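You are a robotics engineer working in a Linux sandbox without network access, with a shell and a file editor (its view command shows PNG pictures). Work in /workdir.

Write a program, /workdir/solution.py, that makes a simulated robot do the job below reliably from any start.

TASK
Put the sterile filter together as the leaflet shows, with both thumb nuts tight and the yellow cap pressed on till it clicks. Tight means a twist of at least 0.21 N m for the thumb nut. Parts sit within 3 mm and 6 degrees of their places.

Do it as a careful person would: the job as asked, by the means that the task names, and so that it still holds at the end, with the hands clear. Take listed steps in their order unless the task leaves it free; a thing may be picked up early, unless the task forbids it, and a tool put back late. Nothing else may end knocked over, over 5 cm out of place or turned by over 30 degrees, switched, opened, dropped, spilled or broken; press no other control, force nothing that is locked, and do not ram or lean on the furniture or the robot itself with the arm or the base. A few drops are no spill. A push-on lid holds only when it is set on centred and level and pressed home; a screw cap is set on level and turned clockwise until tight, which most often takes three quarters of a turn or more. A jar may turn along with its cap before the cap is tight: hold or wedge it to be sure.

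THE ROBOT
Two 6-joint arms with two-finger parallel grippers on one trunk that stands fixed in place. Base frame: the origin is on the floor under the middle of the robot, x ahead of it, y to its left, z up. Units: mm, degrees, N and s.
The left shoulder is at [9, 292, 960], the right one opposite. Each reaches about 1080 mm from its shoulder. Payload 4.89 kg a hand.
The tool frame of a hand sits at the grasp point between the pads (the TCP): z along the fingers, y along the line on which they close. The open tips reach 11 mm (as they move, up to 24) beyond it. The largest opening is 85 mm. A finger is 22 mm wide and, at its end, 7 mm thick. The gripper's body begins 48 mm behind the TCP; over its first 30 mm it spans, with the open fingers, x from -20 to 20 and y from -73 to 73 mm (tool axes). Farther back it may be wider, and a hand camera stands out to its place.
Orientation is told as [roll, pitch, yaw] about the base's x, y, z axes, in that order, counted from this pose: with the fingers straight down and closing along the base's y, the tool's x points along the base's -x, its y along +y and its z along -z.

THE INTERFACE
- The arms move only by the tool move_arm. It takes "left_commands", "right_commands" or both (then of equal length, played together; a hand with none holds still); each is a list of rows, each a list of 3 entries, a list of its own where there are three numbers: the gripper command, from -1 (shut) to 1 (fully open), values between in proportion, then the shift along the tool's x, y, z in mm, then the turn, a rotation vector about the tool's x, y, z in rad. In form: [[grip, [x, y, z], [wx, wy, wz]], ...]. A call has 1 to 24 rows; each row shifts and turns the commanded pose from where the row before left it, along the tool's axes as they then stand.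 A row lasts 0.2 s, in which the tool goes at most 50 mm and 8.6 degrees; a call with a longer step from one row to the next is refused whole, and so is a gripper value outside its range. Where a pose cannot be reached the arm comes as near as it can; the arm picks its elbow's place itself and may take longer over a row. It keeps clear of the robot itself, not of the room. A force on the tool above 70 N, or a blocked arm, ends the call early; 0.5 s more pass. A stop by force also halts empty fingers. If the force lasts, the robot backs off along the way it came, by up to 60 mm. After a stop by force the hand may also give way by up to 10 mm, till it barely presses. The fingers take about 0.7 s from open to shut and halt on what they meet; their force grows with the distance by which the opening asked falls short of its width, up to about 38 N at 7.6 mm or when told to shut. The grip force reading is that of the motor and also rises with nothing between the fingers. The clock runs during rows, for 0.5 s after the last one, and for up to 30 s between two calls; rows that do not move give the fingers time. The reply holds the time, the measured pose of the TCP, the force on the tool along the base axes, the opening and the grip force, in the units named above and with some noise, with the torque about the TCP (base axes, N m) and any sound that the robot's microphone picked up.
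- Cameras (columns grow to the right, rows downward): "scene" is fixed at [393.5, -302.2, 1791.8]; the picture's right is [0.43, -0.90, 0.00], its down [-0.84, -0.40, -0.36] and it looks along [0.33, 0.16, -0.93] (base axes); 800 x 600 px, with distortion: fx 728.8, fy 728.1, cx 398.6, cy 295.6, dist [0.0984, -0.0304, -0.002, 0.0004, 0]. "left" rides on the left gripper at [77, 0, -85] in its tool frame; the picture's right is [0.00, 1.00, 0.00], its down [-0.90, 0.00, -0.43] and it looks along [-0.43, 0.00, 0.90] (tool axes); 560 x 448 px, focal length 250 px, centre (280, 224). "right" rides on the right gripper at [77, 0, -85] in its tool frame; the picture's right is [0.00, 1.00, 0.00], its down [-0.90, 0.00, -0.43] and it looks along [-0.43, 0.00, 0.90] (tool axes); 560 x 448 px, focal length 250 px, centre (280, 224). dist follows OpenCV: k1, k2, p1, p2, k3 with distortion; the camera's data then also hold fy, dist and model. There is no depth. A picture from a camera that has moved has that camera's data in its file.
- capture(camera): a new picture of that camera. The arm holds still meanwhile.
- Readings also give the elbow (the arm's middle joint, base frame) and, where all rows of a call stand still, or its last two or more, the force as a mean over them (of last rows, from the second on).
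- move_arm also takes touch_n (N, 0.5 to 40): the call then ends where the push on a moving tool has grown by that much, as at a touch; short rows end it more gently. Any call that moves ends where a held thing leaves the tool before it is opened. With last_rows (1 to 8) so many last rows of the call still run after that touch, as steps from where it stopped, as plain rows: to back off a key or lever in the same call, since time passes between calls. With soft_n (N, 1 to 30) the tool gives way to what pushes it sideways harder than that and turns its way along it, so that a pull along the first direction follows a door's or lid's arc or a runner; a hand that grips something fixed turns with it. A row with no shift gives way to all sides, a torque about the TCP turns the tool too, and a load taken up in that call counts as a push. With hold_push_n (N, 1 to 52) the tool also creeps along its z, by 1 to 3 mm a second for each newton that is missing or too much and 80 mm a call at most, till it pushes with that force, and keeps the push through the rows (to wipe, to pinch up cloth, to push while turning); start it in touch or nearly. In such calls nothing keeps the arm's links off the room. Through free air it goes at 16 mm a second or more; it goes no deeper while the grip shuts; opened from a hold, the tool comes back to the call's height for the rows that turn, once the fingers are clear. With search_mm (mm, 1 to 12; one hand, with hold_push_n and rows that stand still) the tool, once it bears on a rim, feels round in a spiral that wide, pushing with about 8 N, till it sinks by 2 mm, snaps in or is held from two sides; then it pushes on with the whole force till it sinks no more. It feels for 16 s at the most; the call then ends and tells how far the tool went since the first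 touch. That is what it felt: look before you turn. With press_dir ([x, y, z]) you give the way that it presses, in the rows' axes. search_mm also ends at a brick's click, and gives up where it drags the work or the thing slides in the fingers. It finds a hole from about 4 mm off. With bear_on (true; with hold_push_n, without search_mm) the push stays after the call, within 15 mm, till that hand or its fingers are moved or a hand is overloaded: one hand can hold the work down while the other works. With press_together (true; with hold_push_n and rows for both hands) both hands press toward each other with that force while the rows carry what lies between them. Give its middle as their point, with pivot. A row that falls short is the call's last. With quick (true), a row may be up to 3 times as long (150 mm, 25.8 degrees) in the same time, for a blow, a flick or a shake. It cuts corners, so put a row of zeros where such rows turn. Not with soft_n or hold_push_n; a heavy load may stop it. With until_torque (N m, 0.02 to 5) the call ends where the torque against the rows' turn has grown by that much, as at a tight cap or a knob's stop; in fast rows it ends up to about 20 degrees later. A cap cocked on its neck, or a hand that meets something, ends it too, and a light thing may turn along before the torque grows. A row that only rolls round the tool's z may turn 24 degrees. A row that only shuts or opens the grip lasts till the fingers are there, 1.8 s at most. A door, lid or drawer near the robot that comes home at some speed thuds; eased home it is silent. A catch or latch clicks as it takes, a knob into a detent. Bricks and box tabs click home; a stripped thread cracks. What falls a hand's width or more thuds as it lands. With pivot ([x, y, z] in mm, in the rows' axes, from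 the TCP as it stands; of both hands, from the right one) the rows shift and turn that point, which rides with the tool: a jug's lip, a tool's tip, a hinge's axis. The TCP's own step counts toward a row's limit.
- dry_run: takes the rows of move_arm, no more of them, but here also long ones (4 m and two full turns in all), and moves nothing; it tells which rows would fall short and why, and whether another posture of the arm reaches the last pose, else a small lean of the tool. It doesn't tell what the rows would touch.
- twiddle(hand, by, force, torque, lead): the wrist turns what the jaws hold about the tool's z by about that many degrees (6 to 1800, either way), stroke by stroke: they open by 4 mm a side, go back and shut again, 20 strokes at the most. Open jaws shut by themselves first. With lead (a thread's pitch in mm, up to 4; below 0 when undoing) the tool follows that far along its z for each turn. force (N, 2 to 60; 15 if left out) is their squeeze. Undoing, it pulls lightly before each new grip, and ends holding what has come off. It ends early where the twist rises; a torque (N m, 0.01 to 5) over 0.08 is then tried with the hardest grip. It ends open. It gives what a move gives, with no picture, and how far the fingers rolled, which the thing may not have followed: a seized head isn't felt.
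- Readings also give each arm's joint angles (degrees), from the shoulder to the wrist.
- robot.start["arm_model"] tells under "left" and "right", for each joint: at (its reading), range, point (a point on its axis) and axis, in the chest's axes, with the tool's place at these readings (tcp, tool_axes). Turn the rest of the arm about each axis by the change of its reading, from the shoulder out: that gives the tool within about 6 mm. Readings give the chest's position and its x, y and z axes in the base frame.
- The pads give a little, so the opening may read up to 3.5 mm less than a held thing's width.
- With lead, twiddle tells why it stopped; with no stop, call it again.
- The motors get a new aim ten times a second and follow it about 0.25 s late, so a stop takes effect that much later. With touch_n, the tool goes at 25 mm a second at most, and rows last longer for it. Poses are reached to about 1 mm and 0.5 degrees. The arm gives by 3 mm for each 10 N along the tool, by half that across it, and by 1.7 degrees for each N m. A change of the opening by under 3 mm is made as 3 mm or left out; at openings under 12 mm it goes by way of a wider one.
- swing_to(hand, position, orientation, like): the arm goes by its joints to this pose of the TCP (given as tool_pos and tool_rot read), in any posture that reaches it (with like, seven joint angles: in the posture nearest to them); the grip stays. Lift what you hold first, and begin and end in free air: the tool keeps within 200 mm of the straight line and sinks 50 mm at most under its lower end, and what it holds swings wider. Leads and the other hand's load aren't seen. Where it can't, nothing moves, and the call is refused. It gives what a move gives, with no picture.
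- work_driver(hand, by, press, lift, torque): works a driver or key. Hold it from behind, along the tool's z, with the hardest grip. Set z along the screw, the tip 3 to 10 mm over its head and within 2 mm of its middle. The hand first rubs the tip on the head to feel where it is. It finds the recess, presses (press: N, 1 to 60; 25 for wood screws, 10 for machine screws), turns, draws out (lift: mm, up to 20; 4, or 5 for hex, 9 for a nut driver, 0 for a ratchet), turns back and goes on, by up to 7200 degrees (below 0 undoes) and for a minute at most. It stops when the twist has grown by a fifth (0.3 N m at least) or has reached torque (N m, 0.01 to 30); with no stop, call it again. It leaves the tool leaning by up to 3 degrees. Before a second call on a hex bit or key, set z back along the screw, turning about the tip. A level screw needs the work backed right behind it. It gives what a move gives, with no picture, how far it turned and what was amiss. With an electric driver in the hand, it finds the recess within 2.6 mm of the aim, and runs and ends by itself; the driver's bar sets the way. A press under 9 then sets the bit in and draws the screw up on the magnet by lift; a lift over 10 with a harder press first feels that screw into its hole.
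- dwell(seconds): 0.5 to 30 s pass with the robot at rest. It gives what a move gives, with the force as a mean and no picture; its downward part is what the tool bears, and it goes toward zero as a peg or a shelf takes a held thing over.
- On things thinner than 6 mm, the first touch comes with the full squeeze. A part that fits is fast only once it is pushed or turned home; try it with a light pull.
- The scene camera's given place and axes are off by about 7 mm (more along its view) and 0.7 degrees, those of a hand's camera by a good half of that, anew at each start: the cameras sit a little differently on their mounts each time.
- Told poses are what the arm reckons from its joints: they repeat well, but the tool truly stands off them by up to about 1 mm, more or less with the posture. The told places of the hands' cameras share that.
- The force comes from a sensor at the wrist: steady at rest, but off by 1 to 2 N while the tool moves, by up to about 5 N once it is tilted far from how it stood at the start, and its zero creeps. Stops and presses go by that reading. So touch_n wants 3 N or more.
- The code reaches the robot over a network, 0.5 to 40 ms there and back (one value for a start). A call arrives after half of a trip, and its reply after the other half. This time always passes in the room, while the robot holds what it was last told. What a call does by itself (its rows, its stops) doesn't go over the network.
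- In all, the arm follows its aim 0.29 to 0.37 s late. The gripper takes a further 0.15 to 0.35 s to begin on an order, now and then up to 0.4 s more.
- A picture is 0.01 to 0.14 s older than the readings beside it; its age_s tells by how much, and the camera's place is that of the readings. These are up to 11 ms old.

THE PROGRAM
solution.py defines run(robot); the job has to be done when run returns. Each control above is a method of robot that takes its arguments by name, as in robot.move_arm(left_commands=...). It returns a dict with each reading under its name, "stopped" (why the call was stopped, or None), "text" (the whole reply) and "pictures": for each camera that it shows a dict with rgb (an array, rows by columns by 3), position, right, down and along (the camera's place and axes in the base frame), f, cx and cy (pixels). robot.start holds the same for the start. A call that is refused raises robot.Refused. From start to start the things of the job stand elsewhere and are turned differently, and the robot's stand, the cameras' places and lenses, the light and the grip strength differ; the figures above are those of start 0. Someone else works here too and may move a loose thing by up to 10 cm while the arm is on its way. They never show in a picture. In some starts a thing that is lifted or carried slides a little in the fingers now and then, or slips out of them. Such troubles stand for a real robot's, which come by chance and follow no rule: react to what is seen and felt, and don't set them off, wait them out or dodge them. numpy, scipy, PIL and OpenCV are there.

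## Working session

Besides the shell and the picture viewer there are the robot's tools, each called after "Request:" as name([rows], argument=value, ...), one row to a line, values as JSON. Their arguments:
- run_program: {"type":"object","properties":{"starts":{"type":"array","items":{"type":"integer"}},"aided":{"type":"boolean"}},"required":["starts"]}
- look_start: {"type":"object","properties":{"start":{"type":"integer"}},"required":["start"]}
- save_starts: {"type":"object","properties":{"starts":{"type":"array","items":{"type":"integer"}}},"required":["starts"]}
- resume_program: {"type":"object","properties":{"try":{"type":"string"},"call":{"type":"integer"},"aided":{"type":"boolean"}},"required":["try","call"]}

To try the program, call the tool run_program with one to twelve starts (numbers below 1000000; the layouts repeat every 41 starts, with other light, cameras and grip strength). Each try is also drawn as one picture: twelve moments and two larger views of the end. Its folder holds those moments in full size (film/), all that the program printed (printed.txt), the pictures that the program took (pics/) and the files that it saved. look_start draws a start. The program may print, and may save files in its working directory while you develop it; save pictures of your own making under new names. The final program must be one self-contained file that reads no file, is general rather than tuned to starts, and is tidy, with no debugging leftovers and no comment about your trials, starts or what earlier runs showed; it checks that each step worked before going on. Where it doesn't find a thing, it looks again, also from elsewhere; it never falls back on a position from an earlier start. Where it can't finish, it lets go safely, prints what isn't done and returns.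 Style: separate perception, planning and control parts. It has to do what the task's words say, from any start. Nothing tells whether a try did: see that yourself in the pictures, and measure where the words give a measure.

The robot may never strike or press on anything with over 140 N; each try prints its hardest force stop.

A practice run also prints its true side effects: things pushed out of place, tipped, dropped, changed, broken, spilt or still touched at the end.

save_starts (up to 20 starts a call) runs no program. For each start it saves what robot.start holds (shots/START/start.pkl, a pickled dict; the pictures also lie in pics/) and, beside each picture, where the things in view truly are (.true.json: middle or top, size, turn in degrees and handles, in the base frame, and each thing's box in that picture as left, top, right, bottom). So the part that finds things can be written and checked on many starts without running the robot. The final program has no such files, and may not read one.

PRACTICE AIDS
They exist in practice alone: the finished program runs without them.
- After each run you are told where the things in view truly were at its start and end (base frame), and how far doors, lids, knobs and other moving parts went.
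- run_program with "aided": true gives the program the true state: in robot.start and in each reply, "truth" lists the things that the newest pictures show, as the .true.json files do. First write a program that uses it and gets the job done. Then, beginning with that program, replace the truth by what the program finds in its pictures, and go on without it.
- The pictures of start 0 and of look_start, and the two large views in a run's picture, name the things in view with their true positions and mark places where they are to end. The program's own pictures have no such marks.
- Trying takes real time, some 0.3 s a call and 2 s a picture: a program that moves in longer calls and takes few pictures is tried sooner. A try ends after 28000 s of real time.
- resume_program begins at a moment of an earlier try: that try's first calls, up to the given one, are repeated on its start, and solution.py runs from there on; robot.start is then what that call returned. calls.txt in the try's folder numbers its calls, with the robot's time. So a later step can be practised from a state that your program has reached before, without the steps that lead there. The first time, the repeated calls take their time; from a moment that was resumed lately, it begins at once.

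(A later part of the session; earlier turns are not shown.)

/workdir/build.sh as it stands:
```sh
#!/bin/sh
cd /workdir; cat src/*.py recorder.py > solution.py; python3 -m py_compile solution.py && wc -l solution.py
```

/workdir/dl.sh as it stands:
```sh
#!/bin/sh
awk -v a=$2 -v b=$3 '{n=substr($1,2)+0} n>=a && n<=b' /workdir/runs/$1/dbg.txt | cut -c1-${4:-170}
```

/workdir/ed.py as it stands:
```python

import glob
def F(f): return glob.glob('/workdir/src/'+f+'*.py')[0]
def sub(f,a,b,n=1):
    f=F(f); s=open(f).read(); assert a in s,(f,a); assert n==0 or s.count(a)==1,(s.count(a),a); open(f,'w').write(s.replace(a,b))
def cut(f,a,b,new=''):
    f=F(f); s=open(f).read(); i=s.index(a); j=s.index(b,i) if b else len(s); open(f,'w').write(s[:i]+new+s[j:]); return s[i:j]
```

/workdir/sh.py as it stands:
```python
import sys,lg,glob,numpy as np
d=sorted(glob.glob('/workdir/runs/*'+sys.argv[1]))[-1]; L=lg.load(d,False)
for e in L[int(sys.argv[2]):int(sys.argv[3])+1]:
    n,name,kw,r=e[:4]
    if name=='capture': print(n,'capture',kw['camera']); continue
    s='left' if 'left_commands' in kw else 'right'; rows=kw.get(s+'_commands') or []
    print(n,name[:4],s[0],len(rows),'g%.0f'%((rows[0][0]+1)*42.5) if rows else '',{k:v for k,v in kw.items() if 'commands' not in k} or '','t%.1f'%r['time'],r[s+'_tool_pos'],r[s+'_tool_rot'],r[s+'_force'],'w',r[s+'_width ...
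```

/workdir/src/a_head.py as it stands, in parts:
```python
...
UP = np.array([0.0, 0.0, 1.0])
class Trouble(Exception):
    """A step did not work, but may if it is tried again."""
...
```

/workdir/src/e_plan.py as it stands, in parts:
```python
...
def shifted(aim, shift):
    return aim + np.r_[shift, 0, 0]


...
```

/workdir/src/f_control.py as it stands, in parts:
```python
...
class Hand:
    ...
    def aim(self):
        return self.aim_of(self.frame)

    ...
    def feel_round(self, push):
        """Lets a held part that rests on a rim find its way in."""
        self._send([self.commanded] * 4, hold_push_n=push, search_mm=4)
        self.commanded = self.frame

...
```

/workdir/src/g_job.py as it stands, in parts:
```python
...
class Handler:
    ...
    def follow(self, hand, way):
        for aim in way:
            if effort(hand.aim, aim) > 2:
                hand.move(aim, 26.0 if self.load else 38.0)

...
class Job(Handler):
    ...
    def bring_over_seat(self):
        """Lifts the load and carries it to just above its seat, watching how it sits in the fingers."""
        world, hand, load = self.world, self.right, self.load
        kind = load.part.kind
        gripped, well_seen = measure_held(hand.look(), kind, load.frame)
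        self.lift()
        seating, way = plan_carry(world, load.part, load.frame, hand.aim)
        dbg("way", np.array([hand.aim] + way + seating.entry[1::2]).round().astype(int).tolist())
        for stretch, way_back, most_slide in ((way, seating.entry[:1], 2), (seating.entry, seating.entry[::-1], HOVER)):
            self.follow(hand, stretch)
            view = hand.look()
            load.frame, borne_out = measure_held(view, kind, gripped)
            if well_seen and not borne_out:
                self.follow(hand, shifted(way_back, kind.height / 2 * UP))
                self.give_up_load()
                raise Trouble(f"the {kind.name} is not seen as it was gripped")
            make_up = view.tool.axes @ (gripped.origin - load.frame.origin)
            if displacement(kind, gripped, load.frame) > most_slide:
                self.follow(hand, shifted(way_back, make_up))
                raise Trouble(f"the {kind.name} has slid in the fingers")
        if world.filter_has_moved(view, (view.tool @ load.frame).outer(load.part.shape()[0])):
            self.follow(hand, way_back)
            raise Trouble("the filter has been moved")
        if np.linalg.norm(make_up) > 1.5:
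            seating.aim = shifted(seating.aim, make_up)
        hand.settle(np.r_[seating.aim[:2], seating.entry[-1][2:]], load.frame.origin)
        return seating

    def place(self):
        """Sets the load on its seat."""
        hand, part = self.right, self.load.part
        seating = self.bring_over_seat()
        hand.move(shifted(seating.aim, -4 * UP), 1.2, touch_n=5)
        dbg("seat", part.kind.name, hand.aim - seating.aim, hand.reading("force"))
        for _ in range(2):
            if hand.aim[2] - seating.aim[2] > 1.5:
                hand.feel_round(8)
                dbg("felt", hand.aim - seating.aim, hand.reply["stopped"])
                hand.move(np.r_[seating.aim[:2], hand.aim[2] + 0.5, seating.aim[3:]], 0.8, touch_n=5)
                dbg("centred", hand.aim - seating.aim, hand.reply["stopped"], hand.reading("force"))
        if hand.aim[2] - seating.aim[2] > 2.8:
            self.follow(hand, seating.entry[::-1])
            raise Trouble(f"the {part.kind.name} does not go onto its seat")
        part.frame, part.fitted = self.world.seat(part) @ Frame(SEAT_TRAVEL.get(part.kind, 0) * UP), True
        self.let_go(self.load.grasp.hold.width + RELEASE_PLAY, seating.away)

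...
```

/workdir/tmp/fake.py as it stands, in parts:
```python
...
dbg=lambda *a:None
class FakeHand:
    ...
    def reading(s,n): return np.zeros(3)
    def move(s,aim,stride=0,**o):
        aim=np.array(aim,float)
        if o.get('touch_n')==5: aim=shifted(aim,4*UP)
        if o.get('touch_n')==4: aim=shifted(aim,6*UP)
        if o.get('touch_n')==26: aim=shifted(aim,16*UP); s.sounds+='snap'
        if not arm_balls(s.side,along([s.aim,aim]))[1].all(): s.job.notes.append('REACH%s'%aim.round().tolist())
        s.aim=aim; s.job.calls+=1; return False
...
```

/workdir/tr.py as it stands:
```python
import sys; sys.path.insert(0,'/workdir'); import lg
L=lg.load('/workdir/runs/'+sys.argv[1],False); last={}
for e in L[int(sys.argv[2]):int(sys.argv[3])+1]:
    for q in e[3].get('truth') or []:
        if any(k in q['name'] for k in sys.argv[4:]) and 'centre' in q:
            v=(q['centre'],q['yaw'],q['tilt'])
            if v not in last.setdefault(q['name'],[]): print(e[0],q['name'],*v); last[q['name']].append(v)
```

```bash
cd /workdir && python tr.py 023_start96 50 104 disc; python sh.py 023_start96 61 72 | cut -c1-220;  python sh.py 023_start96 100 104 | cut -c1-220; grep -h "table" runs/02[023]*/dbg.txt | cut -c1-100;  grep -h "seat " runs/02[023]*/dbg.txt | grep -v Trying | sed 's/\[/ /g;s/\]/ /g' | awk '{k=$3; if (NF==12) z=$7; else z=$6; a[k]=a[k]" "z} END{for(k in a) print k,a[k]}'
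```

```text
50 porous support disc [786.0, 53.0, 747.0] 145.0 0
55 porous support disc [786.0, 53.0, 765.0] 145.0 0
56 porous support disc [726.0, -27.0, 785.0] 145.0 0
57 porous support disc [788.0, -188.0, 764.0] 86.0 0
59 porous support disc [787.0, -187.0, 801.0] 85.0 0
60 porous support disc [870.0, -211.0, 801.0] 85.0 0
62 porous support disc [870.0, -210.0, 801.0] 85.0 1
63 porous support disc [871.0, -210.0, 801.0] 85.0 1
64 porous support disc [870.0, -211.0, 802.0] 85.0 0
65 porous support disc [871.0, -209.0, 801.0] 85.0 0
66 porous support disc [870.0, -210.0, 801.0] 85.0 0
67 porous support disc [870.0, -210.0, 788.0] 85.0 0
68 porous support disc [869.0, -210.0, 789.0] 86.0 0
69 porous support disc [870.0, -211.0, 789.0] 86.0 0
70 porous support disc [869.0, -210.0, 789.0] 87.0 0
71 porous support disc [870.0, -210.0, 789.0] 86.0 0
72 porous support disc [871.0, -211.0, 801.0] 86.0 0
73 porous support disc [787.0, -187.0, 802.0] 85.0 0
74 porous support disc [787.0, -188.0, 765.0] 85.0 0
75 porous support disc [726.0, -109.0, 785.0] 85.0 0
76 porous support disc [785.0, 53.0, 765.0] 145.0 0
77 porous support disc [785.0, 53.0, 747.0] 145.0 0
93 porous support disc [784.0, 54.0, 765.0] 145.0 0
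94 porous support disc [725.0, -26.0, 786.0] 145.0 0
98 porous support disc [870.0, -210.0, 802.0] 85.0 0
100 porous support disc [870.0, -210.0, 803.0] 85.0 0
102 porous support disc [871.0, -210.0, 788.0] 85.0 0
103 porous support disc [871.0, -210.0, 787.0] 85.0 0
61 capture right
62 move r 4 g37  t122.4 [869.6, -209.5, 818.4] [-0.1, -0.3, -74.8] [-0.4, -0.3, -1.1] w 46.0 35.3  
63 move r 4 g37  t123.8 [871.0, -210.0, 818.1] [-0.1, -0.2, -74.8] [0.5, -0.2, -0.9] w 46.0 35.3  
64 move r 4 g37  t125.2 [870.3, -210.5, 819.2] [-0.2, 0.3, -74.8] [0.0, -0.8, -0.5] w 46.0 34.9  
65 move r 4 g37  t126.7 [870.4, -209.3, 818.6] [0.2, -0.1, -74.8] [0.1, -0.3, -0.7] w 46.0 35.2  
66 move r 4 g37  t128.1 [869.4, -209.6, 818.7] [0.2, -0.1, -74.8] [0.0, -0.2, -0.4] w 46.0 35.4  
67 move r 16 g37 {'touch_n': 5} t131.6 [869.7, -209.5, 805.5] [0.0, 0.0, -74.8] [0.0, -0.3, 0.5] w 46.0 35.2 row 15 (right hand): the force on the tool changed by as much as 
68 move r 4 g37 {'hold_push_n': 8, 'search_mm': 4} t137.3 [868.8, -209.8, 805.8] [0.5, 0.2, -74.0] [1.6, 0.1, 0.2] w 46.0 35.6 row 4 (right hand): it sank and bears again, or is held from two 
69 move r 3 g37 {'touch_n': 5} t138.5 [870.4, -210.2, 806.4] [-0.1, 0.0, -74.5] [0.4, 0.1, -0.7] w 46.0 35.1  
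70 move r 4 g37 {'hold_push_n': 8, 'search_mm': 4} t144.9 [868.8, -209.8, 805.9] [0.5, 0.2, -73.2] [1.4, 0.9, 0.4] w 46.0 35.3 row 4 (right hand): it sank and bears again, or is held from two 
71 move r 4 g37 {'touch_n': 5} t146.3 [870.1, -209.4, 806.5] [0.1, 0.0, -74.5] [0.0, -0.3, 0.1] w 46.0 35.5  
72 move r 4 g37  t147.8 [870.5, -210.5, 817.8] [0.1, 0.0, -74.5] [-0.1, 0.1, -0.4] w 46.0 35.5  
100 move r 4 g37  t195.5 [870.1, -209.3, 820.2] [0.0, -0.1, -74.9] [0.3, -0.7, -1.1] w 46.0 35.6  
101 move r 4 g37  t196.9 [870.2, -209.3, 819.7] [-0.1, -0.1, -74.9] [0.4, -0.6, -1.1] w 46.0 34.8  
102 move r 16 g37 {'touch_n': 5} t200.6 [870.5, -209.5, 805.5] [0.0, -0.1, -74.9] [0.1, -0.6, -0.2] w 46.0 35.1 row 16 (right hand): the force on the tool changed by as much as 
103 move r 1 g57  t201.8 [870.5, -209.5, 805.5] [0.0, -0.1, -74.9] [0.1, -0.5, -0.6] w 57.5 0.0  
104 move r 10 g57  t204.4 [869.8, -209.5, 937.6] [0.0, -0.1, -74.9] [-0.3, -0.4, 0.3] w 57.5 0.0  
#37 table [ 700. -580.] [1192.  232.] 740.1668077244354 [-1.56 -1.28  6.89 -0.06  0.16 -0.23] [-2.66
#37 table [ 652. -584.] [1144.  228.] 739.7038449175807 [ 3.03  5.43  2.6  -0.34  0.05 -0.06] [ 0.16
#37 table [ 652. -580.] [1144.  244.] 739.1953456779866 [ 1.33 -0.38 -2.59  0.35 -0.19  0.13] [ 1.64
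#37 table [ 700. -684.] [1196.  128.] 740.7915000708774 [ 3.45 -1.43  3.63 -0.47  0.1   0.28] [-4.08
#37 table [ 612. -680.] [1092.  128.] 739.2752682963431 [-0.26  1.47  4.05 -0.03 -0.06  0.41] [ 2.86
#37 table [ 660. -632.] [1144.  180.] 741.2855407058514 [-2.63  0.7   3.14 -0.27 -0.16 -0.01] [-0.2 
#37 table [ 660. -580.] [1144.  232.] 739.710984847799 [-0.34 -1.4  -3.34 -0.21  0.16 -0.17] [ 7.3  
#37 table [ 560. -580.] [1040.  228.] 739.0326258646172 [  1.46  -0.08 -10.29  -0.14  -0.27   0.32] 
#37 table [ 560. -580.] [1040.  228.] 739.3071601633261 [-4.28  1.78 -0.22 -0.44  0.51 -0.02] [ 0.58
#37 table [ 564. -584.] [1044.  264.] 740.1102847174002 [ 1.17 -3.61 -0.67  0.16 -0.05  0.18] [ 3.93
#37 table [ 660. -632.] [1140.  176.] 738.7926590567708 [ 2.84  3.33 -5.3  -0.3   0.46  0.47] [ 1.77
#37 table [ 612. -580.] [1088.  228.] 739.5065939782995 [-0.46 -0.3   3.81 -0.19  0.44 -0.39] [ 5.43
#37 table [ 660. -580.] [1144.  228.] 739.812733293397 [-0.51 -1.48 -0.43  0.   -0.19  0.15] [ 0.62 
#38 table [ 712. -584.] [1192.  224.] 739.9666046324593 [-3.05 -0.85 -8.14  0.22  0.35  0.17] [ 2.67
#37 table [ 612. -632.] [1092.  176.] 739.8536951221593 [ 1.76 -2.34 -1.6  -0.15 -0.51  0.07] [ 1.78
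#37 table [ 664. -580.] [1148.  228.] 739.5196546222802 [ 1.1   1.73 -8.46  0.04  0.33  0.22] [-4.98
#37 table [ 612. -580.] [1092.  228.] 739.2672952387065 [-2.72  2.21 -5.98 -0.24  0.1  -0.13] [ 0.03
#37 table [ 660. -632.] [1144.  180.] 741.1225209414717 [-2.61  0.88  3.21 -0.18 -0.14 -0.11] [-0.12
#38 table [ 712. -628.] [1192.  180.] 739.2753902466166 [ 0.64  4.1  -1.93  0.24 -0.26 -0.38] [-4.2 
#37 table [ 560. -680.] [1044.  128.] 739.9896122891676 [ 3.23  0.18 10.21 -0.12  0.16  0.05] [ 2.8 
#37 table [ 712. -580.] [1192.  228.] 739.6198345043964 [ 1.73  0.97 -6.58 -0.21  0.1   0.15] [ 1.28
#37 table [ 664. -632.] [1144.  180.] 740.407125082587 [-4.54 -0.9  -1.47  0.15 -0.01  0.04] [ 5.56 
#37 table [ 664. -580.] [1140.  228.] 739.6645391723687 [ 0.29  2.45 -2.31 -0.07  0.38 -0.31] [-0.44
#37 table [ 660. -632.] [1140.  176.] 738.4397074056459 [ 2.83  3.19 -4.42 -0.26  0.46  0.4 ] [ 1.37
#37 table [ 564. -632.] [1044.  180.] 740.5543248750575 [-2.3  -1.57  0.86 -0.09 -0.26  0.34] [-0.7 
#38 table [ 712. -584.] [1192.  224.] 739.7963351537154 [-2.55 -0.78 -8.17  0.22  0.24  0.15] [ 2.84
#37 table [ 660. -632.] [1144.  176.] 738.4658748854208 [ 0.5   1.2  -1.11  0.13  0.25 -0.22] [ 3.75
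#37 table [ 660. -680.] [1144.  128.] 739.7992884900023 [ 4.44 -0.4   0.08 -0.58 -0.03 -0.18] [ 5.05
barrel  0.7 -0.1 0. -0.1 0.1 20.6 0.2 0.2 0.2 -0.2 -0.2 22.4 11.2 -0.1 0.8 16.6 8. -0. -0.1 0.6 0.1 -0. 0.2 -0.1 0.3 -0. 0.3 -1.47 1.3 0.1 -0.1 0.1
membrane  0.2 0.1 0.2 0.2 0.1 0.7 0.2 0.4 0.5 -0.9 0.4 0.1 0. 0.5 -0. -0. -0. 0.2 -0.2 3.9 -0.4 0.2 0.2 0. 0.1 0. 1.5 -0.1 -0.
cap  -0.5 -1.7 -0.4 -0.6 -0.8 7.8 -0.6 -1.1 7.1 -0.7 -0.5 -0.8 -0.6 -0.7 -0.7 -0.6 -0.7 -0.6 -0.4 0. -0.6 -0.5 -0.7 -0.6 -0.5 -0.7 -0.5
thumb  0.3 0.1 0. -0.3 -0. 0.1 0.1 0.2 -0.1 0. 0.2 0.1 5.2 0.2 -0.3 -3.4 -0.1 -0.1 4.9 -0.2 -0.3 -0.3 -0.3 -0. -0.1 -0. 0.2 0.1 5.1 4.8 0.2 -0. -1.2 0.4 0.3 0.1 0.1 0.1 -0.2 0. -0.44 3.9 0.1 0.3 -0.4 0.1 0.2 0.3 0.2 0.25 5.2 -0.3 -0.1 5.2
support  0.2 0.5 0.1 0.8 0.5 0.5 0.4 0.5 0.2 0.1 0.1 0.4 0.2 -0.1 0.1 0.6 0.9 0.4 0. 0.4 0.4 0.3 1.2 0.9 0.1 0.2 2. 1.1 0.1
seal  -0.8 -0.9 -1.3 -1.1 -1.1 0.1 -0.9 -1.3 -1.2 -1.3 4.6 -0.9 -0.8 -0.8 -0.7 -0.1 -0.6 -0.8 -0.7 -0.7 -1.3 -1. -0.8 -1.4 -0.7 -0.8 -0.2 -1.
head  -0.3 -0.2 -0.6 -0.3 22.86 24.07 -0.1 -0.5 4.46 1.59 1.7 -0.1 -0.6 -0.7 1.8 0.54 -0.6 -0.5 -0.2 -0.3 2.8 -0.1 3.3 1.9 -0.2 -0.4 0.
```

```bash
cd /workdir && cat > tmp/e51.py <<'E'
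import sys; sys.path.insert(0,'/workdir')
from ed import *
sub('g_job','''                self.follow(hand, shifted(way_back, kind.height / 2 * UP))
''','''                self.follow(hand, [shifted(aim, 25 * UP) for aim in way_back[1:]])
''')
cut('g_job','''        for _ in range(2):
            if hand.aim[2] - seating.aim[2] > 1.5:''','''            self.follow(hand, seating.entry[::-1])
            raise Trouble(f"the {part.kind.name} does not go''','''        lowest = hand.aim[2]
        for _ in range(2):
            if lowest - seating.aim[2] > 1.5:
                hand.feel_round(8)
                lowest = min(lowest, hand.aim[2])
                dbg("felt", hand.aim - seating.aim, hand.reply["stopped"])
                hand.move(np.r_[seating.aim[:2], hand.aim[2] + 0.5, seating.aim[3:]], 0.8, touch_n=5)
                dbg("centred", hand.aim - seating.aim, hand.reply["stopped"], hand.reading("force"))
        if lowest - seating.aim[2] > 2.8:
''')
E
python tmp/e51.py; export OMP_NUM_THREADS=1 OPENBLAS_NUM_THREADS=1; time python tmp/fake.py 0 1 1
```

```text
0/0 ['nut>671,-312'] 8s ['F:barrel', 'F:seal', 'F:cap']
1/0 ['barrel>845,73'] 8s ['F:ring', 'F:barrel', 'F:nut', 'F:nut']
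2/0 ['cap>836,-389'] 5s ['F:plate']
3/0 ['plate>738,-260'] 6s ['F:barrel', 'F:nut', 'F:nut']
4/0 ['ring>749,-91'] 5s ['F:nut']
5/0 ['nut>828,-343'] 8s ['F:disc', 'F:barrel', 'F:seal']
6/0 ['seal>760,-81'] 5s ['F:barrel', 'F:plate']
7/0 ['barrel>1001,139'] 6s ['F:ring', 'F:barrel', 'F:nut']
8/0 ['disc>848,118'] 12s ['F:disc', 'F:ring', 'F:barrel']
9/0 ['plate>789,-352'] 8s ['F:disc', 'F:nut', 'F:nut']
10/0 ['barrel>759,177'] 11s ['F:disc', 'F:barrel', 'F:nut', 'F:nut', 'F:cap']
11/0 ['nut>761,-484'] 9s ['F:barrel', 'F:nut']
12/0 ['cap>736,-393'] 13s ['F:plate', 'base', 'F:disc', 'F:seal', 'F:nut']
13/0 ['plate>646,-168'] 7s ['F:ring', 'F:seal']
14/0 ['nut>1000,-573'] 5s ['F:disc', 'F:nut']
15/0 ['nut>788,-427'] 7s ['F:disc', 'F:barrel', 'F:cap']
16/0 ['plate>700,-310'] 5s []
17/0 ['nut>789,-314'] 6s ['F:disc', 'F:cap']
18/0 ['disc>871,11'] 10s ['F:disc', 'F:nut', 'F:cap']
19/0 ['cap>701,-342'] 7s ['F:nut']
20/0 ['barrel>758,125'] 6s ['F:seal', 'F:nut']
21/0 ['disc>816,92'] 8s ['F:disc', 'F:barrel', 'F:seal']
22/0 ['cap>720,-389'] 8s ['F:plate', 'base', 'F:disc', 'F:nut', 'F:nut']
23/0 ['nut>909,-510'] 7s ['F:ring', 'F:nut']
24/0 ['plate>703,-44'] 8s ['F:disc', 'F:ring', 'F:cap']
25/0 ['nut>743,-388'] 13s ['F:plate', 'base', 'F:disc', 'F:barrel', 'F:nut']
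26/0 ['nut>814,-389'] 6s ['F:ring', 'F:barrel', 'F:seal']
27/0 ['cap>660,-435'] 7s ['F:seal', 'F:cap']
28/0 ['barrel>771,142'] 9s ['F:barrel', 'F:nut', 'F:cap']
29/0 ['cap>607,-367'] 6s ['F:seal']
real	1m55.733s
user	3m41.750s
sys	0m2.934s
```

```bash
cd /workdir && ./final.sh && cp solution.py bak/final_0940.py && ./build.sh
```

```text
1929 solution.py
once: ['staticmethod', 'dict', 'run', 'isinstance', '__matmul__']
1984 solution.py
```

Request:
run_program(starts=[84,103,123,124,125,126,127,128,129,130,131,132], aided=true)

```text
start 84: the program ran to its end; ended at 1017 s after 403 calls; force stops 0; side effects: none; picture: runs/024_start84/film.png
truly, at the start (base frame, mm): filter base middle [872.0, -210.0, 813.0], turned -90.0 degrees; porous support disc middle [757.0, -225.0, 747.0], turned -133.0 degrees; membrane ring middle [754.0, -106.0, 747.0], turned -41.0 degrees; filter barrel middle [803.0, 85.0, 767.0], turned 101.0 degrees; stepped seal middle [876.0, -422.0, 747.0], turned -30.0 degrees; head plate middle [759.0, -474.0, 754.0], turned 60.0 degrees; thumb nut middle [877.0, -339.0, 748.0], turned 179.0 degrees; thumb nut middle [706.0, -351.0, 748.0], turned 73.0 degrees; inlet cap middle [775.0, -334.0, 749.0], turned 20.0 degrees; track shoe middle [545.0, 301.0, 768.0], turned -95.0 degrees; retaining cap middle [440.0, 295.0, 747.0], turned 90.0 degrees; track shoe middle [544.0, 379.0, 768.0], turned -86.0 degrees; star nut middle [460.0, 365.0, 748.0], turned 90.0 degrees
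truly, at the end (base frame, mm): filter base middle [872.0, -210.0, 813.0], turned -90.0 degrees; porous support disc middle [871.0, -209.0, 787.0], turned -64.0 degrees; membrane ring middle [871.0, -210.0, 795.0], turned -113.0 degrees; filter barrel middle [871.0, -210.0, 824.0], turned 51.0 degrees; stepped seal middle [870.0, -210.0, 855.0], turned -21.0 degrees; head plate middle [870.0, -211.0, 877.0], turned 90.0 degrees; thumb nut middle [870.0, -270.0, 881.0], turned 159.0 degrees; thumb nut middle [871.0, -150.0, 881.0], turned -50.0 degrees; inlet cap middle [870.0, -211.0, 888.0], turned 20.0 degrees; track shoe middle [545.0, 301.0, 768.0], turned -95.0 degrees; pump leaflet middle [769.0, 510.0, 873.0], turned -90.0 degrees
#160 Trying again: stopped in row 5 (right hand): the held thing left the tool; the commanded pose is now the measured one
#186 Trying again: the head plate has slid in the fingers
#279 Trying again: stopped in row 16 (right hand): the held thing left the tool; the commanded pose is now the measured one
#402 The filter is assembled.

start 103: the program ran to its end; ended at 1007 s after 393 calls; force stops 0; side effects: none; picture: runs/024_start103/film.png
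truly, at the start (base frame, mm): filter base middle [866.0, -211.0, 813.0], turned -94.0 degrees; porous support disc middle [781.0, 14.0, 747.0], turned 107.0 degrees; membrane ring middle [769.0, -69.0, 747.0], turned -86.0 degrees; filter barrel middle [875.0, -8.0, 767.0], turned 28.0 degrees; stepped seal middle [946.0, -544.0, 747.0], turned 38.0 degrees; head plate middle [752.0, -191.0, 754.0], turned -93.0 degrees; thumb nut middle [859.0, -340.0, 748.0], turned 35.0 degrees; thumb nut middle [681.0, -264.0, 748.0], turned 16.0 degrees; inlet cap middle [719.0, -393.0, 749.0], turned -122.0 degrees; track shoe middle [545.0, 301.0, 768.0], turned -95.0 degrees; retaining cap middle [440.0, 295.0, 747.0], turned 90.0 degrees; track shoe middle [544.0, 379.0, 768.0], turned -86.0 degrees
truly, at the end (base frame, mm): filter base middle [866.0, -211.0, 813.0], turned -94.0 degrees; porous support disc middle [864.0, -212.0, 787.0], turned 37.0 degrees; membrane ring middle [865.0, -211.0, 795.0], turned -1.0 degrees; filter barrel middle [865.0, -212.0, 824.0], turned -20.0 degrees; stepped seal middle [864.0, -211.0, 855.0], turned 6.0 degrees; head plate middle [865.0, -211.0, 877.0], turned -94.0 degrees; thumb nut middle [860.0, -271.0, 881.0], turned 37.0 degrees; thumb nut middle [869.0, -151.0, 881.0], turned -43.0 degrees; inlet cap middle [865.0, -211.0, 888.0], turned -126.0 degrees; pump leaflet middle [769.0, 510.0, 873.0], turned -90.0 degrees
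#118 Trying again: the barrel is not seen as it was gripped
#224 Trying again: stopped in row 8 (right hand): the held thing left the tool; the commanded pose is now the measured one
#392 The filter is assembled.

start 123: the program ran to its end; ended at 1092 s after 320 calls; force stops 0; side effects: none; picture: runs/024_start123/film.png
truly, at the start (base frame, mm): filter base middle [750.0, -195.0, 813.0], turned -95.0 degrees; porous support disc middle [777.0, 37.0, 747.0], turned -62.0 degrees; membrane ring middle [631.0, 67.0, 747.0], turned -129.0 degrees; filter barrel middle [761.0, 167.0, 767.0], turned 11.0 degrees; stepped seal middle [944.0, -441.0, 747.0], turned -161.0 degrees; head plate middle [614.0, -141.0, 754.0], turned -89.0 degrees; thumb nut middle [696.0, -427.0, 748.0], turned 40.0 degrees; thumb nut middle [716.0, -349.0, 748.0], turned 166.0 degrees; inlet cap middle [796.0, -432.0, 749.0], turned 143.0 degrees; track shoe middle [445.0, 351.0, 768.0], turned -95.0 degrees
truly, at the end (base frame, mm): filter base middle [750.0, -196.0, 813.0], turned -95.0 degrees; porous support disc middle [749.0, -195.0, 787.0], turned -27.0 degrees; membrane ring middle [749.0, -195.0, 795.0], turned -174.0 degrees; filter barrel middle [748.0, -196.0, 824.0], turned 56.0 degrees; stepped seal middle [748.0, -196.0, 855.0], turned -177.0 degrees; head plate middle [748.0, -195.0, 877.0], turned -95.0 degrees; thumb nut middle [743.0, -255.0, 881.0], turned 13.0 degrees; thumb nut middle [754.0, -136.0, 881.0], turned 135.0 degrees; inlet cap middle [748.0, -195.0, 889.0], turned 158.0 degrees; track shoe middle [445.0, 351.0, 768.0], turned -95.0 degrees; pump leaflet middle [668.0, 560.0, 873.0], turned -90.0 degrees
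#319 The filter is assembled.

start 124: the program ran to its end; ended at 933 s after 339 calls; force stops 0; side effects: none; picture: runs/024_start124/film.png
truly, at the start (base frame, mm): filter base middle [881.0, -307.0, 813.0], turned -65.0 degrees; porous support disc middle [788.0, 117.0, 747.0], turned 58.0 degrees; membrane ring middle [928.0, -16.0, 747.0], turned -179.0 degrees; filter barrel middle [909.0, 135.0, 767.0], turned -34.0 degrees; stepped seal middle [750.0, -347.0, 747.0], turned -96.0 degrees; head plate middle [784.0, -114.0, 754.0], turned 88.0 degrees; thumb nut middle [909.0, -472.0, 748.0], turned 140.0 degrees; thumb nut middle [785.0, -443.0, 748.0], turned -44.0 degrees; inlet cap middle [750.0, -234.0, 749.0], turned -5.0 degrees; track shoe middle [596.0, 351.0, 768.0], turned -95.0 degrees; retaining cap middle [490.0, 345.0, 747.0], turned 90.0 degrees; door middle [150.0, -622.0, 999.0], turned to 0.0 degrees (shut 0.0, open 100.0); track shoe middle [595.0, 429.0, 768.0], turned -86.0 degrees; star nut middle [510.0, 415.0, 748.0], turned 90.0 degrees; star nut middle [438.0, 415.0, 748.0], turned 90.0 degrees
truly, at the end (base frame, mm): filter base middle [881.0, -307.0, 813.0], turned -65.0 degrees; membrane ring middle [880.0, -308.0, 795.0], turned 166.0 degrees; filter barrel middle [880.0, -309.0, 824.0], turned -50.0 degrees; stepped seal middle [881.0, -308.0, 855.0], turned -92.0 degrees; head plate middle [880.0, -308.0, 877.0], turned 115.0 degrees; thumb nut middle [854.0, -254.0, 881.0], turned 140.0 degrees; thumb nut middle [905.0, -362.0, 881.0], turned -36.0 degrees; inlet cap middle [880.0, -308.0, 888.0], turned -70.0 degrees
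truly, parts that move: door turns from 0 (shut) to 100 (open) degrees: 0 at the start, 0 to 0 on the way, 0 at the end
#338 The filter is assembled.

start 125: the program ran to its end; ended at 987 s after 384 calls; force stops 0; side effects: none; picture: runs/024_start125/film.png
truly, at the start (base frame, mm): filter base middle [872.0, -210.0, 813.0], turned -90.0 degrees; porous support disc middle [757.0, -225.0, 747.0], turned -133.0 degrees; membrane ring middle [754.0, -106.0, 747.0], turned -41.0 degrees; filter barrel middle [803.0, 85.0, 767.0], turned 101.0 degrees; stepped seal middle [876.0, -422.0, 747.0], turned -30.0 degrees; head plate middle [759.0, -474.0, 754.0], turned 60.0 degrees; thumb nut middle [877.0, -339.0, 748.0], turned 179.0 degrees; thumb nut middle [706.0, -351.0, 748.0], turned 73.0 degrees; inlet cap middle [775.0, -334.0, 749.0], turned 20.0 degrees; track shoe middle [545.0, 301.0, 768.0], turned -95.0 degrees; retaining cap middle [440.0, 295.0, 747.0], turned 90.0 degrees; track shoe middle [544.0, 379.0, 768.0], turned -86.0 degrees; star nut middle [460.0, 365.0, 748.0], turned 90.0 degrees
truly, at the end (base frame, mm): filter base middle [872.0, -210.0, 813.0], turned -90.0 degrees; porous support disc middle [870.0, -210.0, 787.0], turned -56.0 degrees; membrane ring middle [870.0, -210.0, 795.0], turned -52.0 degrees; filter barrel middle [870.0, -210.0, 824.0], turned 52.0 degrees; stepped seal middle [870.0, -210.0, 855.0], turned -31.0 degrees; head plate middle [871.0, -210.0, 877.0], turned 90.0 degrees; thumb nut middle [870.0, -150.0, 881.0], turned 158.0 degrees; thumb nut middle [870.0, -270.0, 881.0], turned 126.0 degrees; inlet cap middle [871.0, -210.0, 888.0], turned 18.0 degrees; track shoe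 middle [545.0, 301.0, 768.0], turned -95.0 degrees; track shoe middle [544.0, 379.0, 768.0], turned -86.0 degrees; pump drive middle [515.0, 510.0, 811.0], turned -90.0 degrees; pump leaflet middle [769.0, 510.0, 873.0], turned -90.0 degrees
#70 Trying again: stopped in row 11 (right hand): the held thing left the tool; the commanded pose is now the measured one
#194 Trying again: stopped in row 9 (right hand): the held thing left the tool; the commanded pose is now the measured one
#383 The filter is assembled.

start 126: the program ran to its end; ended at 1333 s after 560 calls; force stops 0; side effects: none; picture: runs/024_start126/film.png
truly, at the start (base frame, mm): filter base middle [793.0, -59.0, 813.0], turned 93.0 degrees; porous support disc middle [684.0, 170.0, 747.0], turned -17.0 degrees; membrane ring middle [673.0, 27.0, 747.0], turned -32.0 degrees; filter barrel middle [826.0, 77.0, 767.0], turned -170.0 degrees; stepped seal middle [800.0, -337.0, 747.0], turned -72.0 degrees; head plate middle [684.0, -236.0, 754.0], turned 103.0 degrees; thumb nut middle [971.0, -456.0, 748.0], turned -59.0 degrees; thumb nut middle [702.0, -424.0, 748.0], turned 177.0 degrees; inlet cap middle [852.0, -229.0, 749.0], turned -52.0 degrees; track shoe middle [496.0, 351.0, 768.0], turned -95.0 degrees; retaining cap middle [390.0, 345.0, 747.0], turned 90.0 degrees; track shoe middle [495.0, 429.0, 768.0], turned -86.0 degrees
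truly, at the end (base frame, mm): filter base middle [793.0, -58.0, 813.0], turned 93.0 degrees; porous support disc middle [795.0, -58.0, 787.0], turned 57.0 degrees; membrane ring middle [796.0, -58.0, 795.0], turned -98.0 degrees; filter barrel middle [795.0, -58.0, 824.0], turned 163.0 degrees; head plate middle [795.0, -58.0, 877.0], turned 93.0 degrees; thumb nut middle [791.0, 2.0, 881.0], turned -99.0 degrees; thumb nut middle [798.0, -118.0, 881.0], turned 164.0 degrees; inlet cap middle [795.0, -58.0, 888.0], turned -28.0 degrees; track shoe middle [496.0, 351.0, 768.0], turned -95.0 degrees; track shoe middle [495.0, 429.0, 768.0], turned -86.0 degrees; pump drive middle [465.0, 560.0, 811.0], turned -90.0 degrees; pump leaflet middle [719.0, 560.0, 873.0], turned -90.0 degrees
#93 Trying again: the barrel could not be gripped
#175 Trying again: the barrel could not be gripped
#245 Trying again: the barrel is not seen as it was gripped
#426 Trying again: stopped in row 9 (right hand): the held thing left the tool; the commanded pose is now the measured one
#559 The filter is assembled.

start 127: the program ran to its end; ended at 976 s after 367 calls; force stops 0; side effects: none; picture: runs/024_start127/film.png
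truly, at the start (base frame, mm): filter base middle [863.0, -289.0, 813.0], turned -95.0 degrees; porous support disc middle [808.0, 25.0, 747.0], turned 104.0 degrees; membrane ring middle [733.0, -174.0, 747.0], turned -176.0 degrees; filter barrel middle [864.0, -78.0, 767.0], turned 152.0 degrees; stepped seal middle [722.0, -477.0, 747.0], turned -171.0 degrees; head plate middle [747.0, -301.0, 754.0], turned -92.0 degrees; thumb nut middle [882.0, -484.0, 748.0], turned 24.0 degrees; thumb nut middle [910.0, -557.0, 748.0], turned -25.0 degrees; inlet cap middle [799.0, -501.0, 749.0], turned 157.0 degrees; track shoe middle [546.0, 251.0, 768.0], turned -95.0 degrees; retaining cap middle [440.0, 245.0, 747.0], turned 90.0 degrees; door middle [100.0, -722.0, 999.0], turned to 0.0 degrees (shut 0.0, open 100.0)
truly, at the end (base frame, mm): filter base middle [863.0, -289.0, 813.0], turned -95.0 degrees; porous support disc middle [862.0, -289.0, 787.0], turned 167.0 degrees; membrane ring middle [863.0, -289.0, 795.0], turned -90.0 degrees; filter barrel middle [862.0, -290.0, 824.0], turned -173.0 degrees; stepped seal middle [861.0, -289.0, 855.0], turned 175.0 degrees; head plate middle [862.0, -290.0, 877.0], turned -95.0 degrees; thumb nut middle [857.0, -349.0, 881.0], turned 0.0 degrees; thumb nut middle [866.0, -229.0, 881.0], turned -14.0 degrees; inlet cap middle [862.0, -289.0, 889.0], turned 172.0 degrees; track shoe middle [546.0, 251.0, 768.0], turned -95.0 degrees; pump leaflet middle [769.0, 460.0, 873.0], turned -90.0 degrees
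truly, parts that move: door turns from 0 (shut) to 100 (open) degrees: 0 at the start, 0 to 0 on the way, 0 at the end
#227 Trying again: stopped in row 10 (right hand): the held thing left the tool; the commanded pose is now the measured one
#366 The filter is assembled.

start 128: the program ran to its end; ended at 1041 s after 379 calls; force stops 0; side effects: none; picture: runs/024_start128/film.png
truly, at the start (base frame, mm): filter base middle [857.0, -196.0, 813.0], turned 88.0 degrees; porous support disc middle [868.0, 36.0, 747.0], turned -36.0 degrees; membrane ring middle [682.0, 89.0, 747.0], turned 70.0 degrees; filter barrel middle [824.0, 133.0, 767.0], turned -109.0 degrees; stepped seal middle [810.0, -465.0, 747.0], turned 127.0 degrees; head plate middle [730.0, -135.0, 754.0], turned -116.0 degrees; thumb nut middle [752.0, -344.0, 748.0], turned -168.0 degrees; thumb nut middle [888.0, -364.0, 748.0], turned 171.0 degrees; inlet cap middle [744.0, -247.0, 749.0], turned -156.0 degrees; track shoe middle [546.0, 351.0, 768.0], turned -95.0 degrees; retaining cap middle [440.0, 345.0, 747.0], turned 90.0 degrees; track shoe middle [545.0, 429.0, 768.0], turned -86.0 degrees
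truly, at the end (base frame, mm): filter base middle [857.0, -196.0, 813.0], turned 88.0 degrees; porous support disc middle [859.0, -197.0, 787.0], turned -107.0 degrees; membrane ring middle [860.0, -197.0, 795.0], turned 31.0 degrees; filter barrel middle [859.0, -196.0, 824.0], turned -61.0 degrees; stepped seal middle [859.0, -196.0, 855.0], turned 164.0 degrees; head plate middle [859.0, -197.0, 877.0], turned -92.0 degrees; thumb nut middle [861.0, -136.0, 881.0], turned 134.0 degrees; thumb nut middle [857.0, -256.0, 881.0], turned 90.0 degrees; inlet cap middle [859.0, -197.0, 888.0], turned -159.0 degrees; track shoe middle [546.0, 351.0, 768.0], turned -95.0 degrees; track shoe middle [545.0, 429.0, 768.0], turned -86.0 degrees
#204 Trying again: the thumb nut could not be gripped
#378 The filter is assembled.

start 129: the program ran to its end; ended at 888 s after 306 calls; force stops 0; side effects: none; picture: runs/024_start129/film.png
truly, at the start (base frame, mm): filter base middle [808.0, -258.0, 813.0], turned -88.0 degrees; porous support disc middle [689.0, -193.0, 747.0], turned 138.0 degrees; membrane ring middle [670.0, 68.0, 747.0], turned 81.0 degrees; filter barrel middle [909.0, 92.0, 767.0], turned 118.0 degrees; stepped seal middle [706.0, -34.0, 747.0], turned 23.0 degrees; head plate middle [667.0, -515.0, 754.0], turned 164.0 degrees; thumb nut middle [719.0, -398.0, 748.0], turned -169.0 degrees; thumb nut middle [778.0, -409.0, 748.0], turned 48.0 degrees; inlet cap middle [833.0, -474.0, 749.0], turned 116.0 degrees; track shoe middle [495.0, 301.0, 768.0], turned -95.0 degrees; retaining cap middle [390.0, 295.0, 747.0], turned 90.0 degrees; track shoe middle [494.0, 379.0, 768.0], turned -86.0 degrees
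truly, at the end (base frame, mm): filter base middle [808.0, -258.0, 813.0], turned -88.0 degrees; membrane ring middle [807.0, -258.0, 795.0], turned 13.0 degrees; filter barrel middle [807.0, -258.0, 824.0], turned 70.0 degrees; stepped seal middle [807.0, -258.0, 855.0], turned 15.0 degrees; head plate middle [807.0, -259.0, 877.0], turned -88.0 degrees; thumb nut middle [804.0, -198.0, 881.0], turned 141.0 degrees; thumb nut middle [809.0, -318.0, 881.0], turned 18.0 degrees; inlet cap middle [807.0, -259.0, 888.0], turned 117.0 degrees; track shoe middle [495.0, 301.0, 768.0], turned -95.0 degrees; track shoe middle [494.0, 379.0, 768.0], turned -86.0 degrees; pump drive middle [465.0, 510.0, 811.0], turned -90.0 degrees; pump leaflet middle [719.0, 514.0, 873.0], turned -90.0 degrees
#305 The filter is assembled.

start 130: the program ran to its end; ended at 933 s after 329 calls; force stops 0; side effects: none; picture: runs/024_start130/film.png
truly, at the start (base frame, mm): filter base middle [856.0, -181.0, 813.0], turned -89.0 degrees; porous support disc middle [715.0, 120.0, 747.0], turned 78.0 degrees; membrane ring middle [872.0, 40.0, 747.0], turned -150.0 degrees; filter barrel middle [1000.0, 89.0, 767.0], turned -152.0 degrees; stepped seal middle [862.0, -349.0, 747.0], turned -83.0 degrees; head plate middle [744.0, -52.0, 754.0], turned -84.0 degrees; thumb nut middle [793.0, -419.0, 748.0], turned 120.0 degrees; thumb nut middle [835.0, -515.0, 748.0], turned 111.0 degrees; inlet cap middle [744.0, -222.0, 749.0], turned -180.0 degrees; track shoe middle [545.0, 351.0, 768.0], turned -95.0 degrees
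truly, at the end (base frame, mm): filter base middle [855.0, -181.0, 813.0], turned -88.0 degrees; membrane ring middle [854.0, -181.0, 795.0], turned 141.0 degrees; filter barrel middle [854.0, -181.0, 824.0], turned 158.0 degrees; stepped seal middle [853.0, -181.0, 855.0], turned -91.0 degrees; head plate middle [855.0, -182.0, 877.0], turned -88.0 degrees; thumb nut middle [856.0, -241.0, 881.0], turned 64.0 degrees; thumb nut middle [852.0, -121.0, 881.0], turned 68.0 degrees; inlet cap middle [855.0, -182.0, 888.0], turned -178.0 degrees; track shoe middle [545.0, 351.0, 768.0], turned -95.0 degrees; retaining cap middle [440.0, 345.0, 747.0], turned 90.0 degrees; track shoe middle [544.0, 429.0, 768.0], turned -86.0 degrees; pump drive middle [515.0, 560.0, 811.0], turned -90.0 degrees
#328 The filter is assembled.

start 131: the program ran to its end; ended at 999 s after 358 calls; force stops 0; side effects: none; picture: runs/024_start131/film.png
truly, at the start (base frame, mm): filter base middle [843.0, -165.0, 813.0], turned -93.0 degrees; porous support disc middle [798.0, 75.0, 747.0], turned 134.0 degrees; membrane ring middle [951.0, 110.0, 747.0], turned 42.0 degrees; filter barrel middle [781.0, 158.0, 767.0], turned -89.0 degrees; stepped seal middle [788.0, -368.0, 747.0], turned -130.0 degrees; head plate middle [714.0, -95.0, 754.0], turned -108.0 degrees; thumb nut middle [790.0, -294.0, 748.0], turned 125.0 degrees; thumb nut middle [730.0, -279.0, 748.0], turned -156.0 degrees; inlet cap middle [922.0, -415.0, 749.0], turned -49.0 degrees; track shoe middle [545.0, 351.0, 768.0], turned -95.0 degrees; retaining cap middle [440.0, 345.0, 747.0], turned 90.0 degrees; track shoe middle [544.0, 429.0, 768.0], turned -86.0 degrees
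truly, at the end (base frame, mm): filter base middle [840.0, -164.0, 813.0], turned -89.0 degrees; membrane ring middle [838.0, -164.0, 795.0], turned 98.0 degrees; filter barrel middle [839.0, -164.0, 824.0], turned -48.0 degrees; stepped seal middle [838.0, -164.0, 855.0], turned -59.0 degrees; head plate middle [838.0, -165.0, 877.0], turned -90.0 degrees; thumb nut middle [839.0, -224.0, 881.0], turned 71.0 degrees; thumb nut middle [837.0, -105.0, 881.0], turned -156.0 degrees; inlet cap middle [838.0, -165.0, 889.0], turned -28.0 degrees
#233 Trying again: the thumb nut could not be gripped
#357 The filter is assembled.

start 132: the program ran to its end; ended at 1085 s after 339 calls; force stops 0; side effects: none; picture: runs/024_start132/film.png
truly, at the start (base frame, mm): filter base middle [895.0, -311.0, 813.0], turned 91.0 degrees; porous support disc middle [937.0, -106.0, 747.0], turned 93.0 degrees; membrane ring middle [806.0, 24.0, 747.0], turned -57.0 degrees; filter barrel middle [776.0, -117.0, 767.0], turned 127.0 degrees; stepped seal middle [938.0, -488.0, 747.0], turned -6.0 degrees; head plate middle [773.0, -296.0, 754.0], turned 91.0 degrees; thumb nut middle [1007.0, -533.0, 748.0], turned 165.0 degrees; thumb nut middle [792.0, -537.0, 748.0], turned -116.0 degrees; inlet cap middle [812.0, -461.0, 749.0], turned -165.0 degrees; track shoe middle [596.0, 251.0, 768.0], turned -95.0 degrees; retaining cap middle [490.0, 245.0, 747.0], turned 90.0 degrees; track shoe middle [594.0, 329.0, 768.0], turned -86.0 degrees; star nut middle [510.0, 315.0, 748.0], turned 90.0 degrees; star nut middle [438.0, 315.0, 748.0], turned 90.0 degrees; door middle [150.0, -722.0, 999.0], turned to 0.0 degrees (shut 0.0, open 100.0)
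truly, at the end (base frame, mm): filter base middle [895.0, -311.0, 813.0], turned 91.0 degrees; porous support disc middle [897.0, -311.0, 787.0], turned 54.0 degrees; membrane ring middle [898.0, -311.0, 795.0], turned -95.0 degrees; filter barrel middle [897.0, -311.0, 824.0], turned 88.0 degrees; stepped seal middle [896.0, -311.0, 855.0], turned -16.0 degrees; head plate middle [897.0, -311.0, 877.0], turned 91.0 degrees; thumb nut middle [895.0, -251.0, 881.0], turned 111.0 degrees; thumb nut middle [897.0, -371.0, 881.0], turned -149.0 degrees; inlet cap middle [897.0, -311.0, 889.0], turned 176.0 degrees
truly, parts that move: door turns from 0 (shut) to 100 (open) degrees: 0 at the start, 0 to 0 on the way, 0 at the end
#338 The filter is assembled.
```

```bash
cd /workdir && python sh.py 024_start126 86 94 | cut -c1-200; python tr.py 024_start126 0 250 barrel; ./dl.sh 024_start126 86 250 150 | grep -v "filter\|moved"; python sh.py 024_start126 170 176 | cut -c1-200
```

```text
86 capture right
87 move r 1 g74  t164.1 [834.2, -125.3, 942.5] [-0.3, 0.2, -59.7] [0.0, 0.3, -0.1] w 74.0 0.0  
88 move r 6 g74  t166.1 [770.8, -75.4, 955.5] [-0.3, 0.2, -59.7] [0.8, -0.4, -0.6] w 74.0 0.1  
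89 move r 9 g74  t168.5 [799.7, 75.8, 838.7] [0.2, 6.2, -70.0] [-0.2, -0.2, 0.0] w 74.0 0.1  
90 capture right
91 move r 13 g74 {'touch_n': 7} t171.1 [815.8, 75.8, 809.6] [0.4, 6.1, -70.0] [0.1, -0.2, 3.0] w 74.8 0.7 row 10 (right hand): the force on the tool changed by as much as 
92 move r 5 g74  t172.8 [813.8, 76.0, 811.3] [-0.3, 6.0, -70.2] [0.2, -0.2, 2.1] w 74.4 0.5  
93 move r 4 g74  t174.3 [799.0, 75.3, 837.5] [-0.4, 6.0, -70.1] [0.0, 0.5, -0.6] w 74.0 0.0  
94 move r 8 g74  t176.6 [795.9, -59.0, 941.1] [0.2, -0.1, -74.8] [0.6, 0.5, 0.0] w 74.0 0.0  
0 filter barrel [826.0, 77.0, 767.0] -170.0 0
91 filter barrel [825.0, 76.0, 768.0] -171.0 0
92 filter barrel [825.0, 76.0, 768.0] -170.0 0
93 filter barrel [825.0, 76.0, 767.0] -170.0 0
173 filter barrel [825.0, 75.0, 767.0] -171.0 0
174 filter barrel [826.0, 75.0, 768.0] -171.0 1
227 filter barrel [826.0, 76.0, 784.0] -171.0 0
228 filter barrel [776.0, 85.0, 786.0] -141.0 0
229 filter barrel [776.0, 85.0, 768.0] -141.0 0
230 filter barrel [776.0, 85.0, 767.0] -141.0 0
237 filter barrel [776.0, 86.0, 768.0] -141.0 0
239 filter barrel [776.0, 85.0, 785.0] -140.0 0
240 filter barrel [709.0, 58.0, 768.0] -123.0 0
241 filter barrel [712.0, -71.0, 768.0] -150.0 0
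244 filter barrel [713.0, -71.0, 767.0] -150.0 0
#86 pose membrane ring 2 [796.96 -58.21 793.83] [-0.03  0.05  1.  ] 0.66 1.00 True
#86 noted membrane ring [ 0.04 -1.2  -1.3 ] 1.6 45.2 True False
#90 take barrel right [827.91  75.51 780.51 -70.     6.  ] 74 [827.43  76.83] [827.14  76.9 ]
#93 Trying again: the barrel could not be gripped
#112 blob barrel [812.    28.   821.12] 0.43
#112 blob barrel [844.   124.   755.12] 0.30
#112 blob barrel [780.   -48.   881.12] 0.22
#123 pose barrel 5 [810.92  21.15 785.3 ] [-0.35 -0.91  0.22] 0.17 0.57 False
#123 pose barrel 5 [813.58  18.97 779.02] [-0.32 -0.92  0.21] 0.18 0.59 False
#135 pose barrel 5 [830.09  91.17 764.  ] [ 0.92 -0.03  0.4 ] 0.16 0.28 False
#135 pose barrel 5 [830.16  91.12 763.94] [ 0.92 -0.03  0.4 ] 0.16 0.28 False
#147 pose barrel 5 [770.68 -34.43 890.89] [-0.75 -0.01  0.66] 0.18 0.30 False
#147 pose barrel 5 [770.65 -34.34 890.83] [-0.75 -0.01  0.66] 0.18 0.30 False
#159 pose barrel 5 [801.41 -61.91 775.17] [ 0.2  -0.15 -0.97] 0.43 0.66 True
#159 pose barrel 5 [794.55 -57.9  766.03] [-0.1   0.1   0.99] 0.39 0.88 True
#159 noted barrel [  3.24   3.56 -58.85] 3.8 -5.2 False False
#163 pose membrane ring 2 [797.37 -58.6  794.39] [-0.06  0.02  1.  ] 0.63 1.00 True
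#163 noted membrane ring [-0.25 -1.39 -0.74] 1.7 45.6 True False
#168 take barrel right [791.91 -55.2  780.59 -40.     0.  ] 74 [791.91 -55.2 ] [826.49  76.49]
#172 take barrel right [826.67  75.81 780.57 -75.     3.  ] 74 [826.49  76.49] [826.29  75.48]
#175 Trying again: the barrel could not be gripped
#194 blob barrel [812.    28.   821.12] 0.44
#194 blob barrel [844.   120.   755.12] 0.30
#194 blob barrel [780.   -48.   881.12] 0.21
#205 pose barrel 5 [814.91  17.74 801.22] [ 0.32  0.95 -0.02] 0.15 0.54 False
#205 pose barrel 5 [810.91  22.6  793.56] [-0.39 -0.9   0.21] 0.16 0.55 False
#216 pose barrel 3 [828.33  83.42 764.12] [-0.07 -0.28  0.96] 0.32 0.67 False
#216 pose barrel 3 [826.27  75.95 766.9 ] [ 0.01 -0.    1.  ] 0.60 0.86 True
#216 noted barrel [131.86 -38.6  -57.71] 0.2 -0.9 False False
#220 pose membrane ring 2 [796.9  -58.32 793.64] [-0.02  0.01  1.  ] 0.66 1.00 True
#220 noted membrane ring [-0.23 -1.14 -1.48] 0.8 45.8 True False
#224 take barrel right [826.81  74.54 780.51 -75.     6.  ] 74 [826.44  75.9 ] [826.01  75.85]
#226 gripped right [826.38  74.49 780.51 -75.     6.  ] 0 55.6 20.7
#234 take barrel right [776.38  85.1  780.59 -20.     0.  ] 74 [776.38  85.1 ] [776.28  85.54]
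#237 gripped right [776.28  85.54 780.59 -20.     0.  ] 0.0 56.0 20.8
#238 pose barrel 1 [776.52  85.73 768.32] [-0. -0.  1.] 0.51 0.83 True
#238 held barrel [-0.   0.  -0.7] True
#239 way [[776, 85, 798, -20, 0], [699, 62, 798, -20, 0], [706, -63, 798, -47, 0], [706, -63, 861, -47, 0], [795, -58, 861, -47, 0]]
#242 pose barrel 1 [705.19 -63.07 782.42] [-0.  0.  1.] 0.30 0.73 False
#242 held barrel [ 0.01 -0.    4.8 ] False
#245 Trying again: the barrel is not seen as it was gripped
170 move r 8 g74  t324.9 [792.0, 24.6, 880.2] [0.0, 3.0, -75.0] [-0.2, 0.0, -0.4] w 74.0 0.0  
171 move r 5 g74  t326.6 [797.5, 75.6, 838.9] [0.0, 3.0, -75.0] [0.2, -0.8, 0.7] w 74.0 0.0  
172 capture right
173 move r 13 g74 {'touch_n': 7} t329.2 [813.8, 75.8, 809.6] [0.7, 2.9, -74.8] [-0.9, 0.5, 2.6] w 74.8 1.1 row 10 (right hand): the force on the tool changed by as much as 
174 move r 5 g74  t330.9 [813.1, 75.6, 811.0] [-0.6, 2.9, -74.9] [-0.3, -0.5, 1.9] w 74.0 0.4  
175 move r 4 g74  t332.3 [796.9, 74.2, 838.0] [-0.4, 3.3, -74.9] [0.0, 0.2, -0.3] w 74.0 0.0  
176 move r 8 g74  t334.6 [795.5, -58.3, 941.6] [0.2, 0.0, -74.8] [-0.2, 0.4, -0.1] w 74.0 0.0  
```

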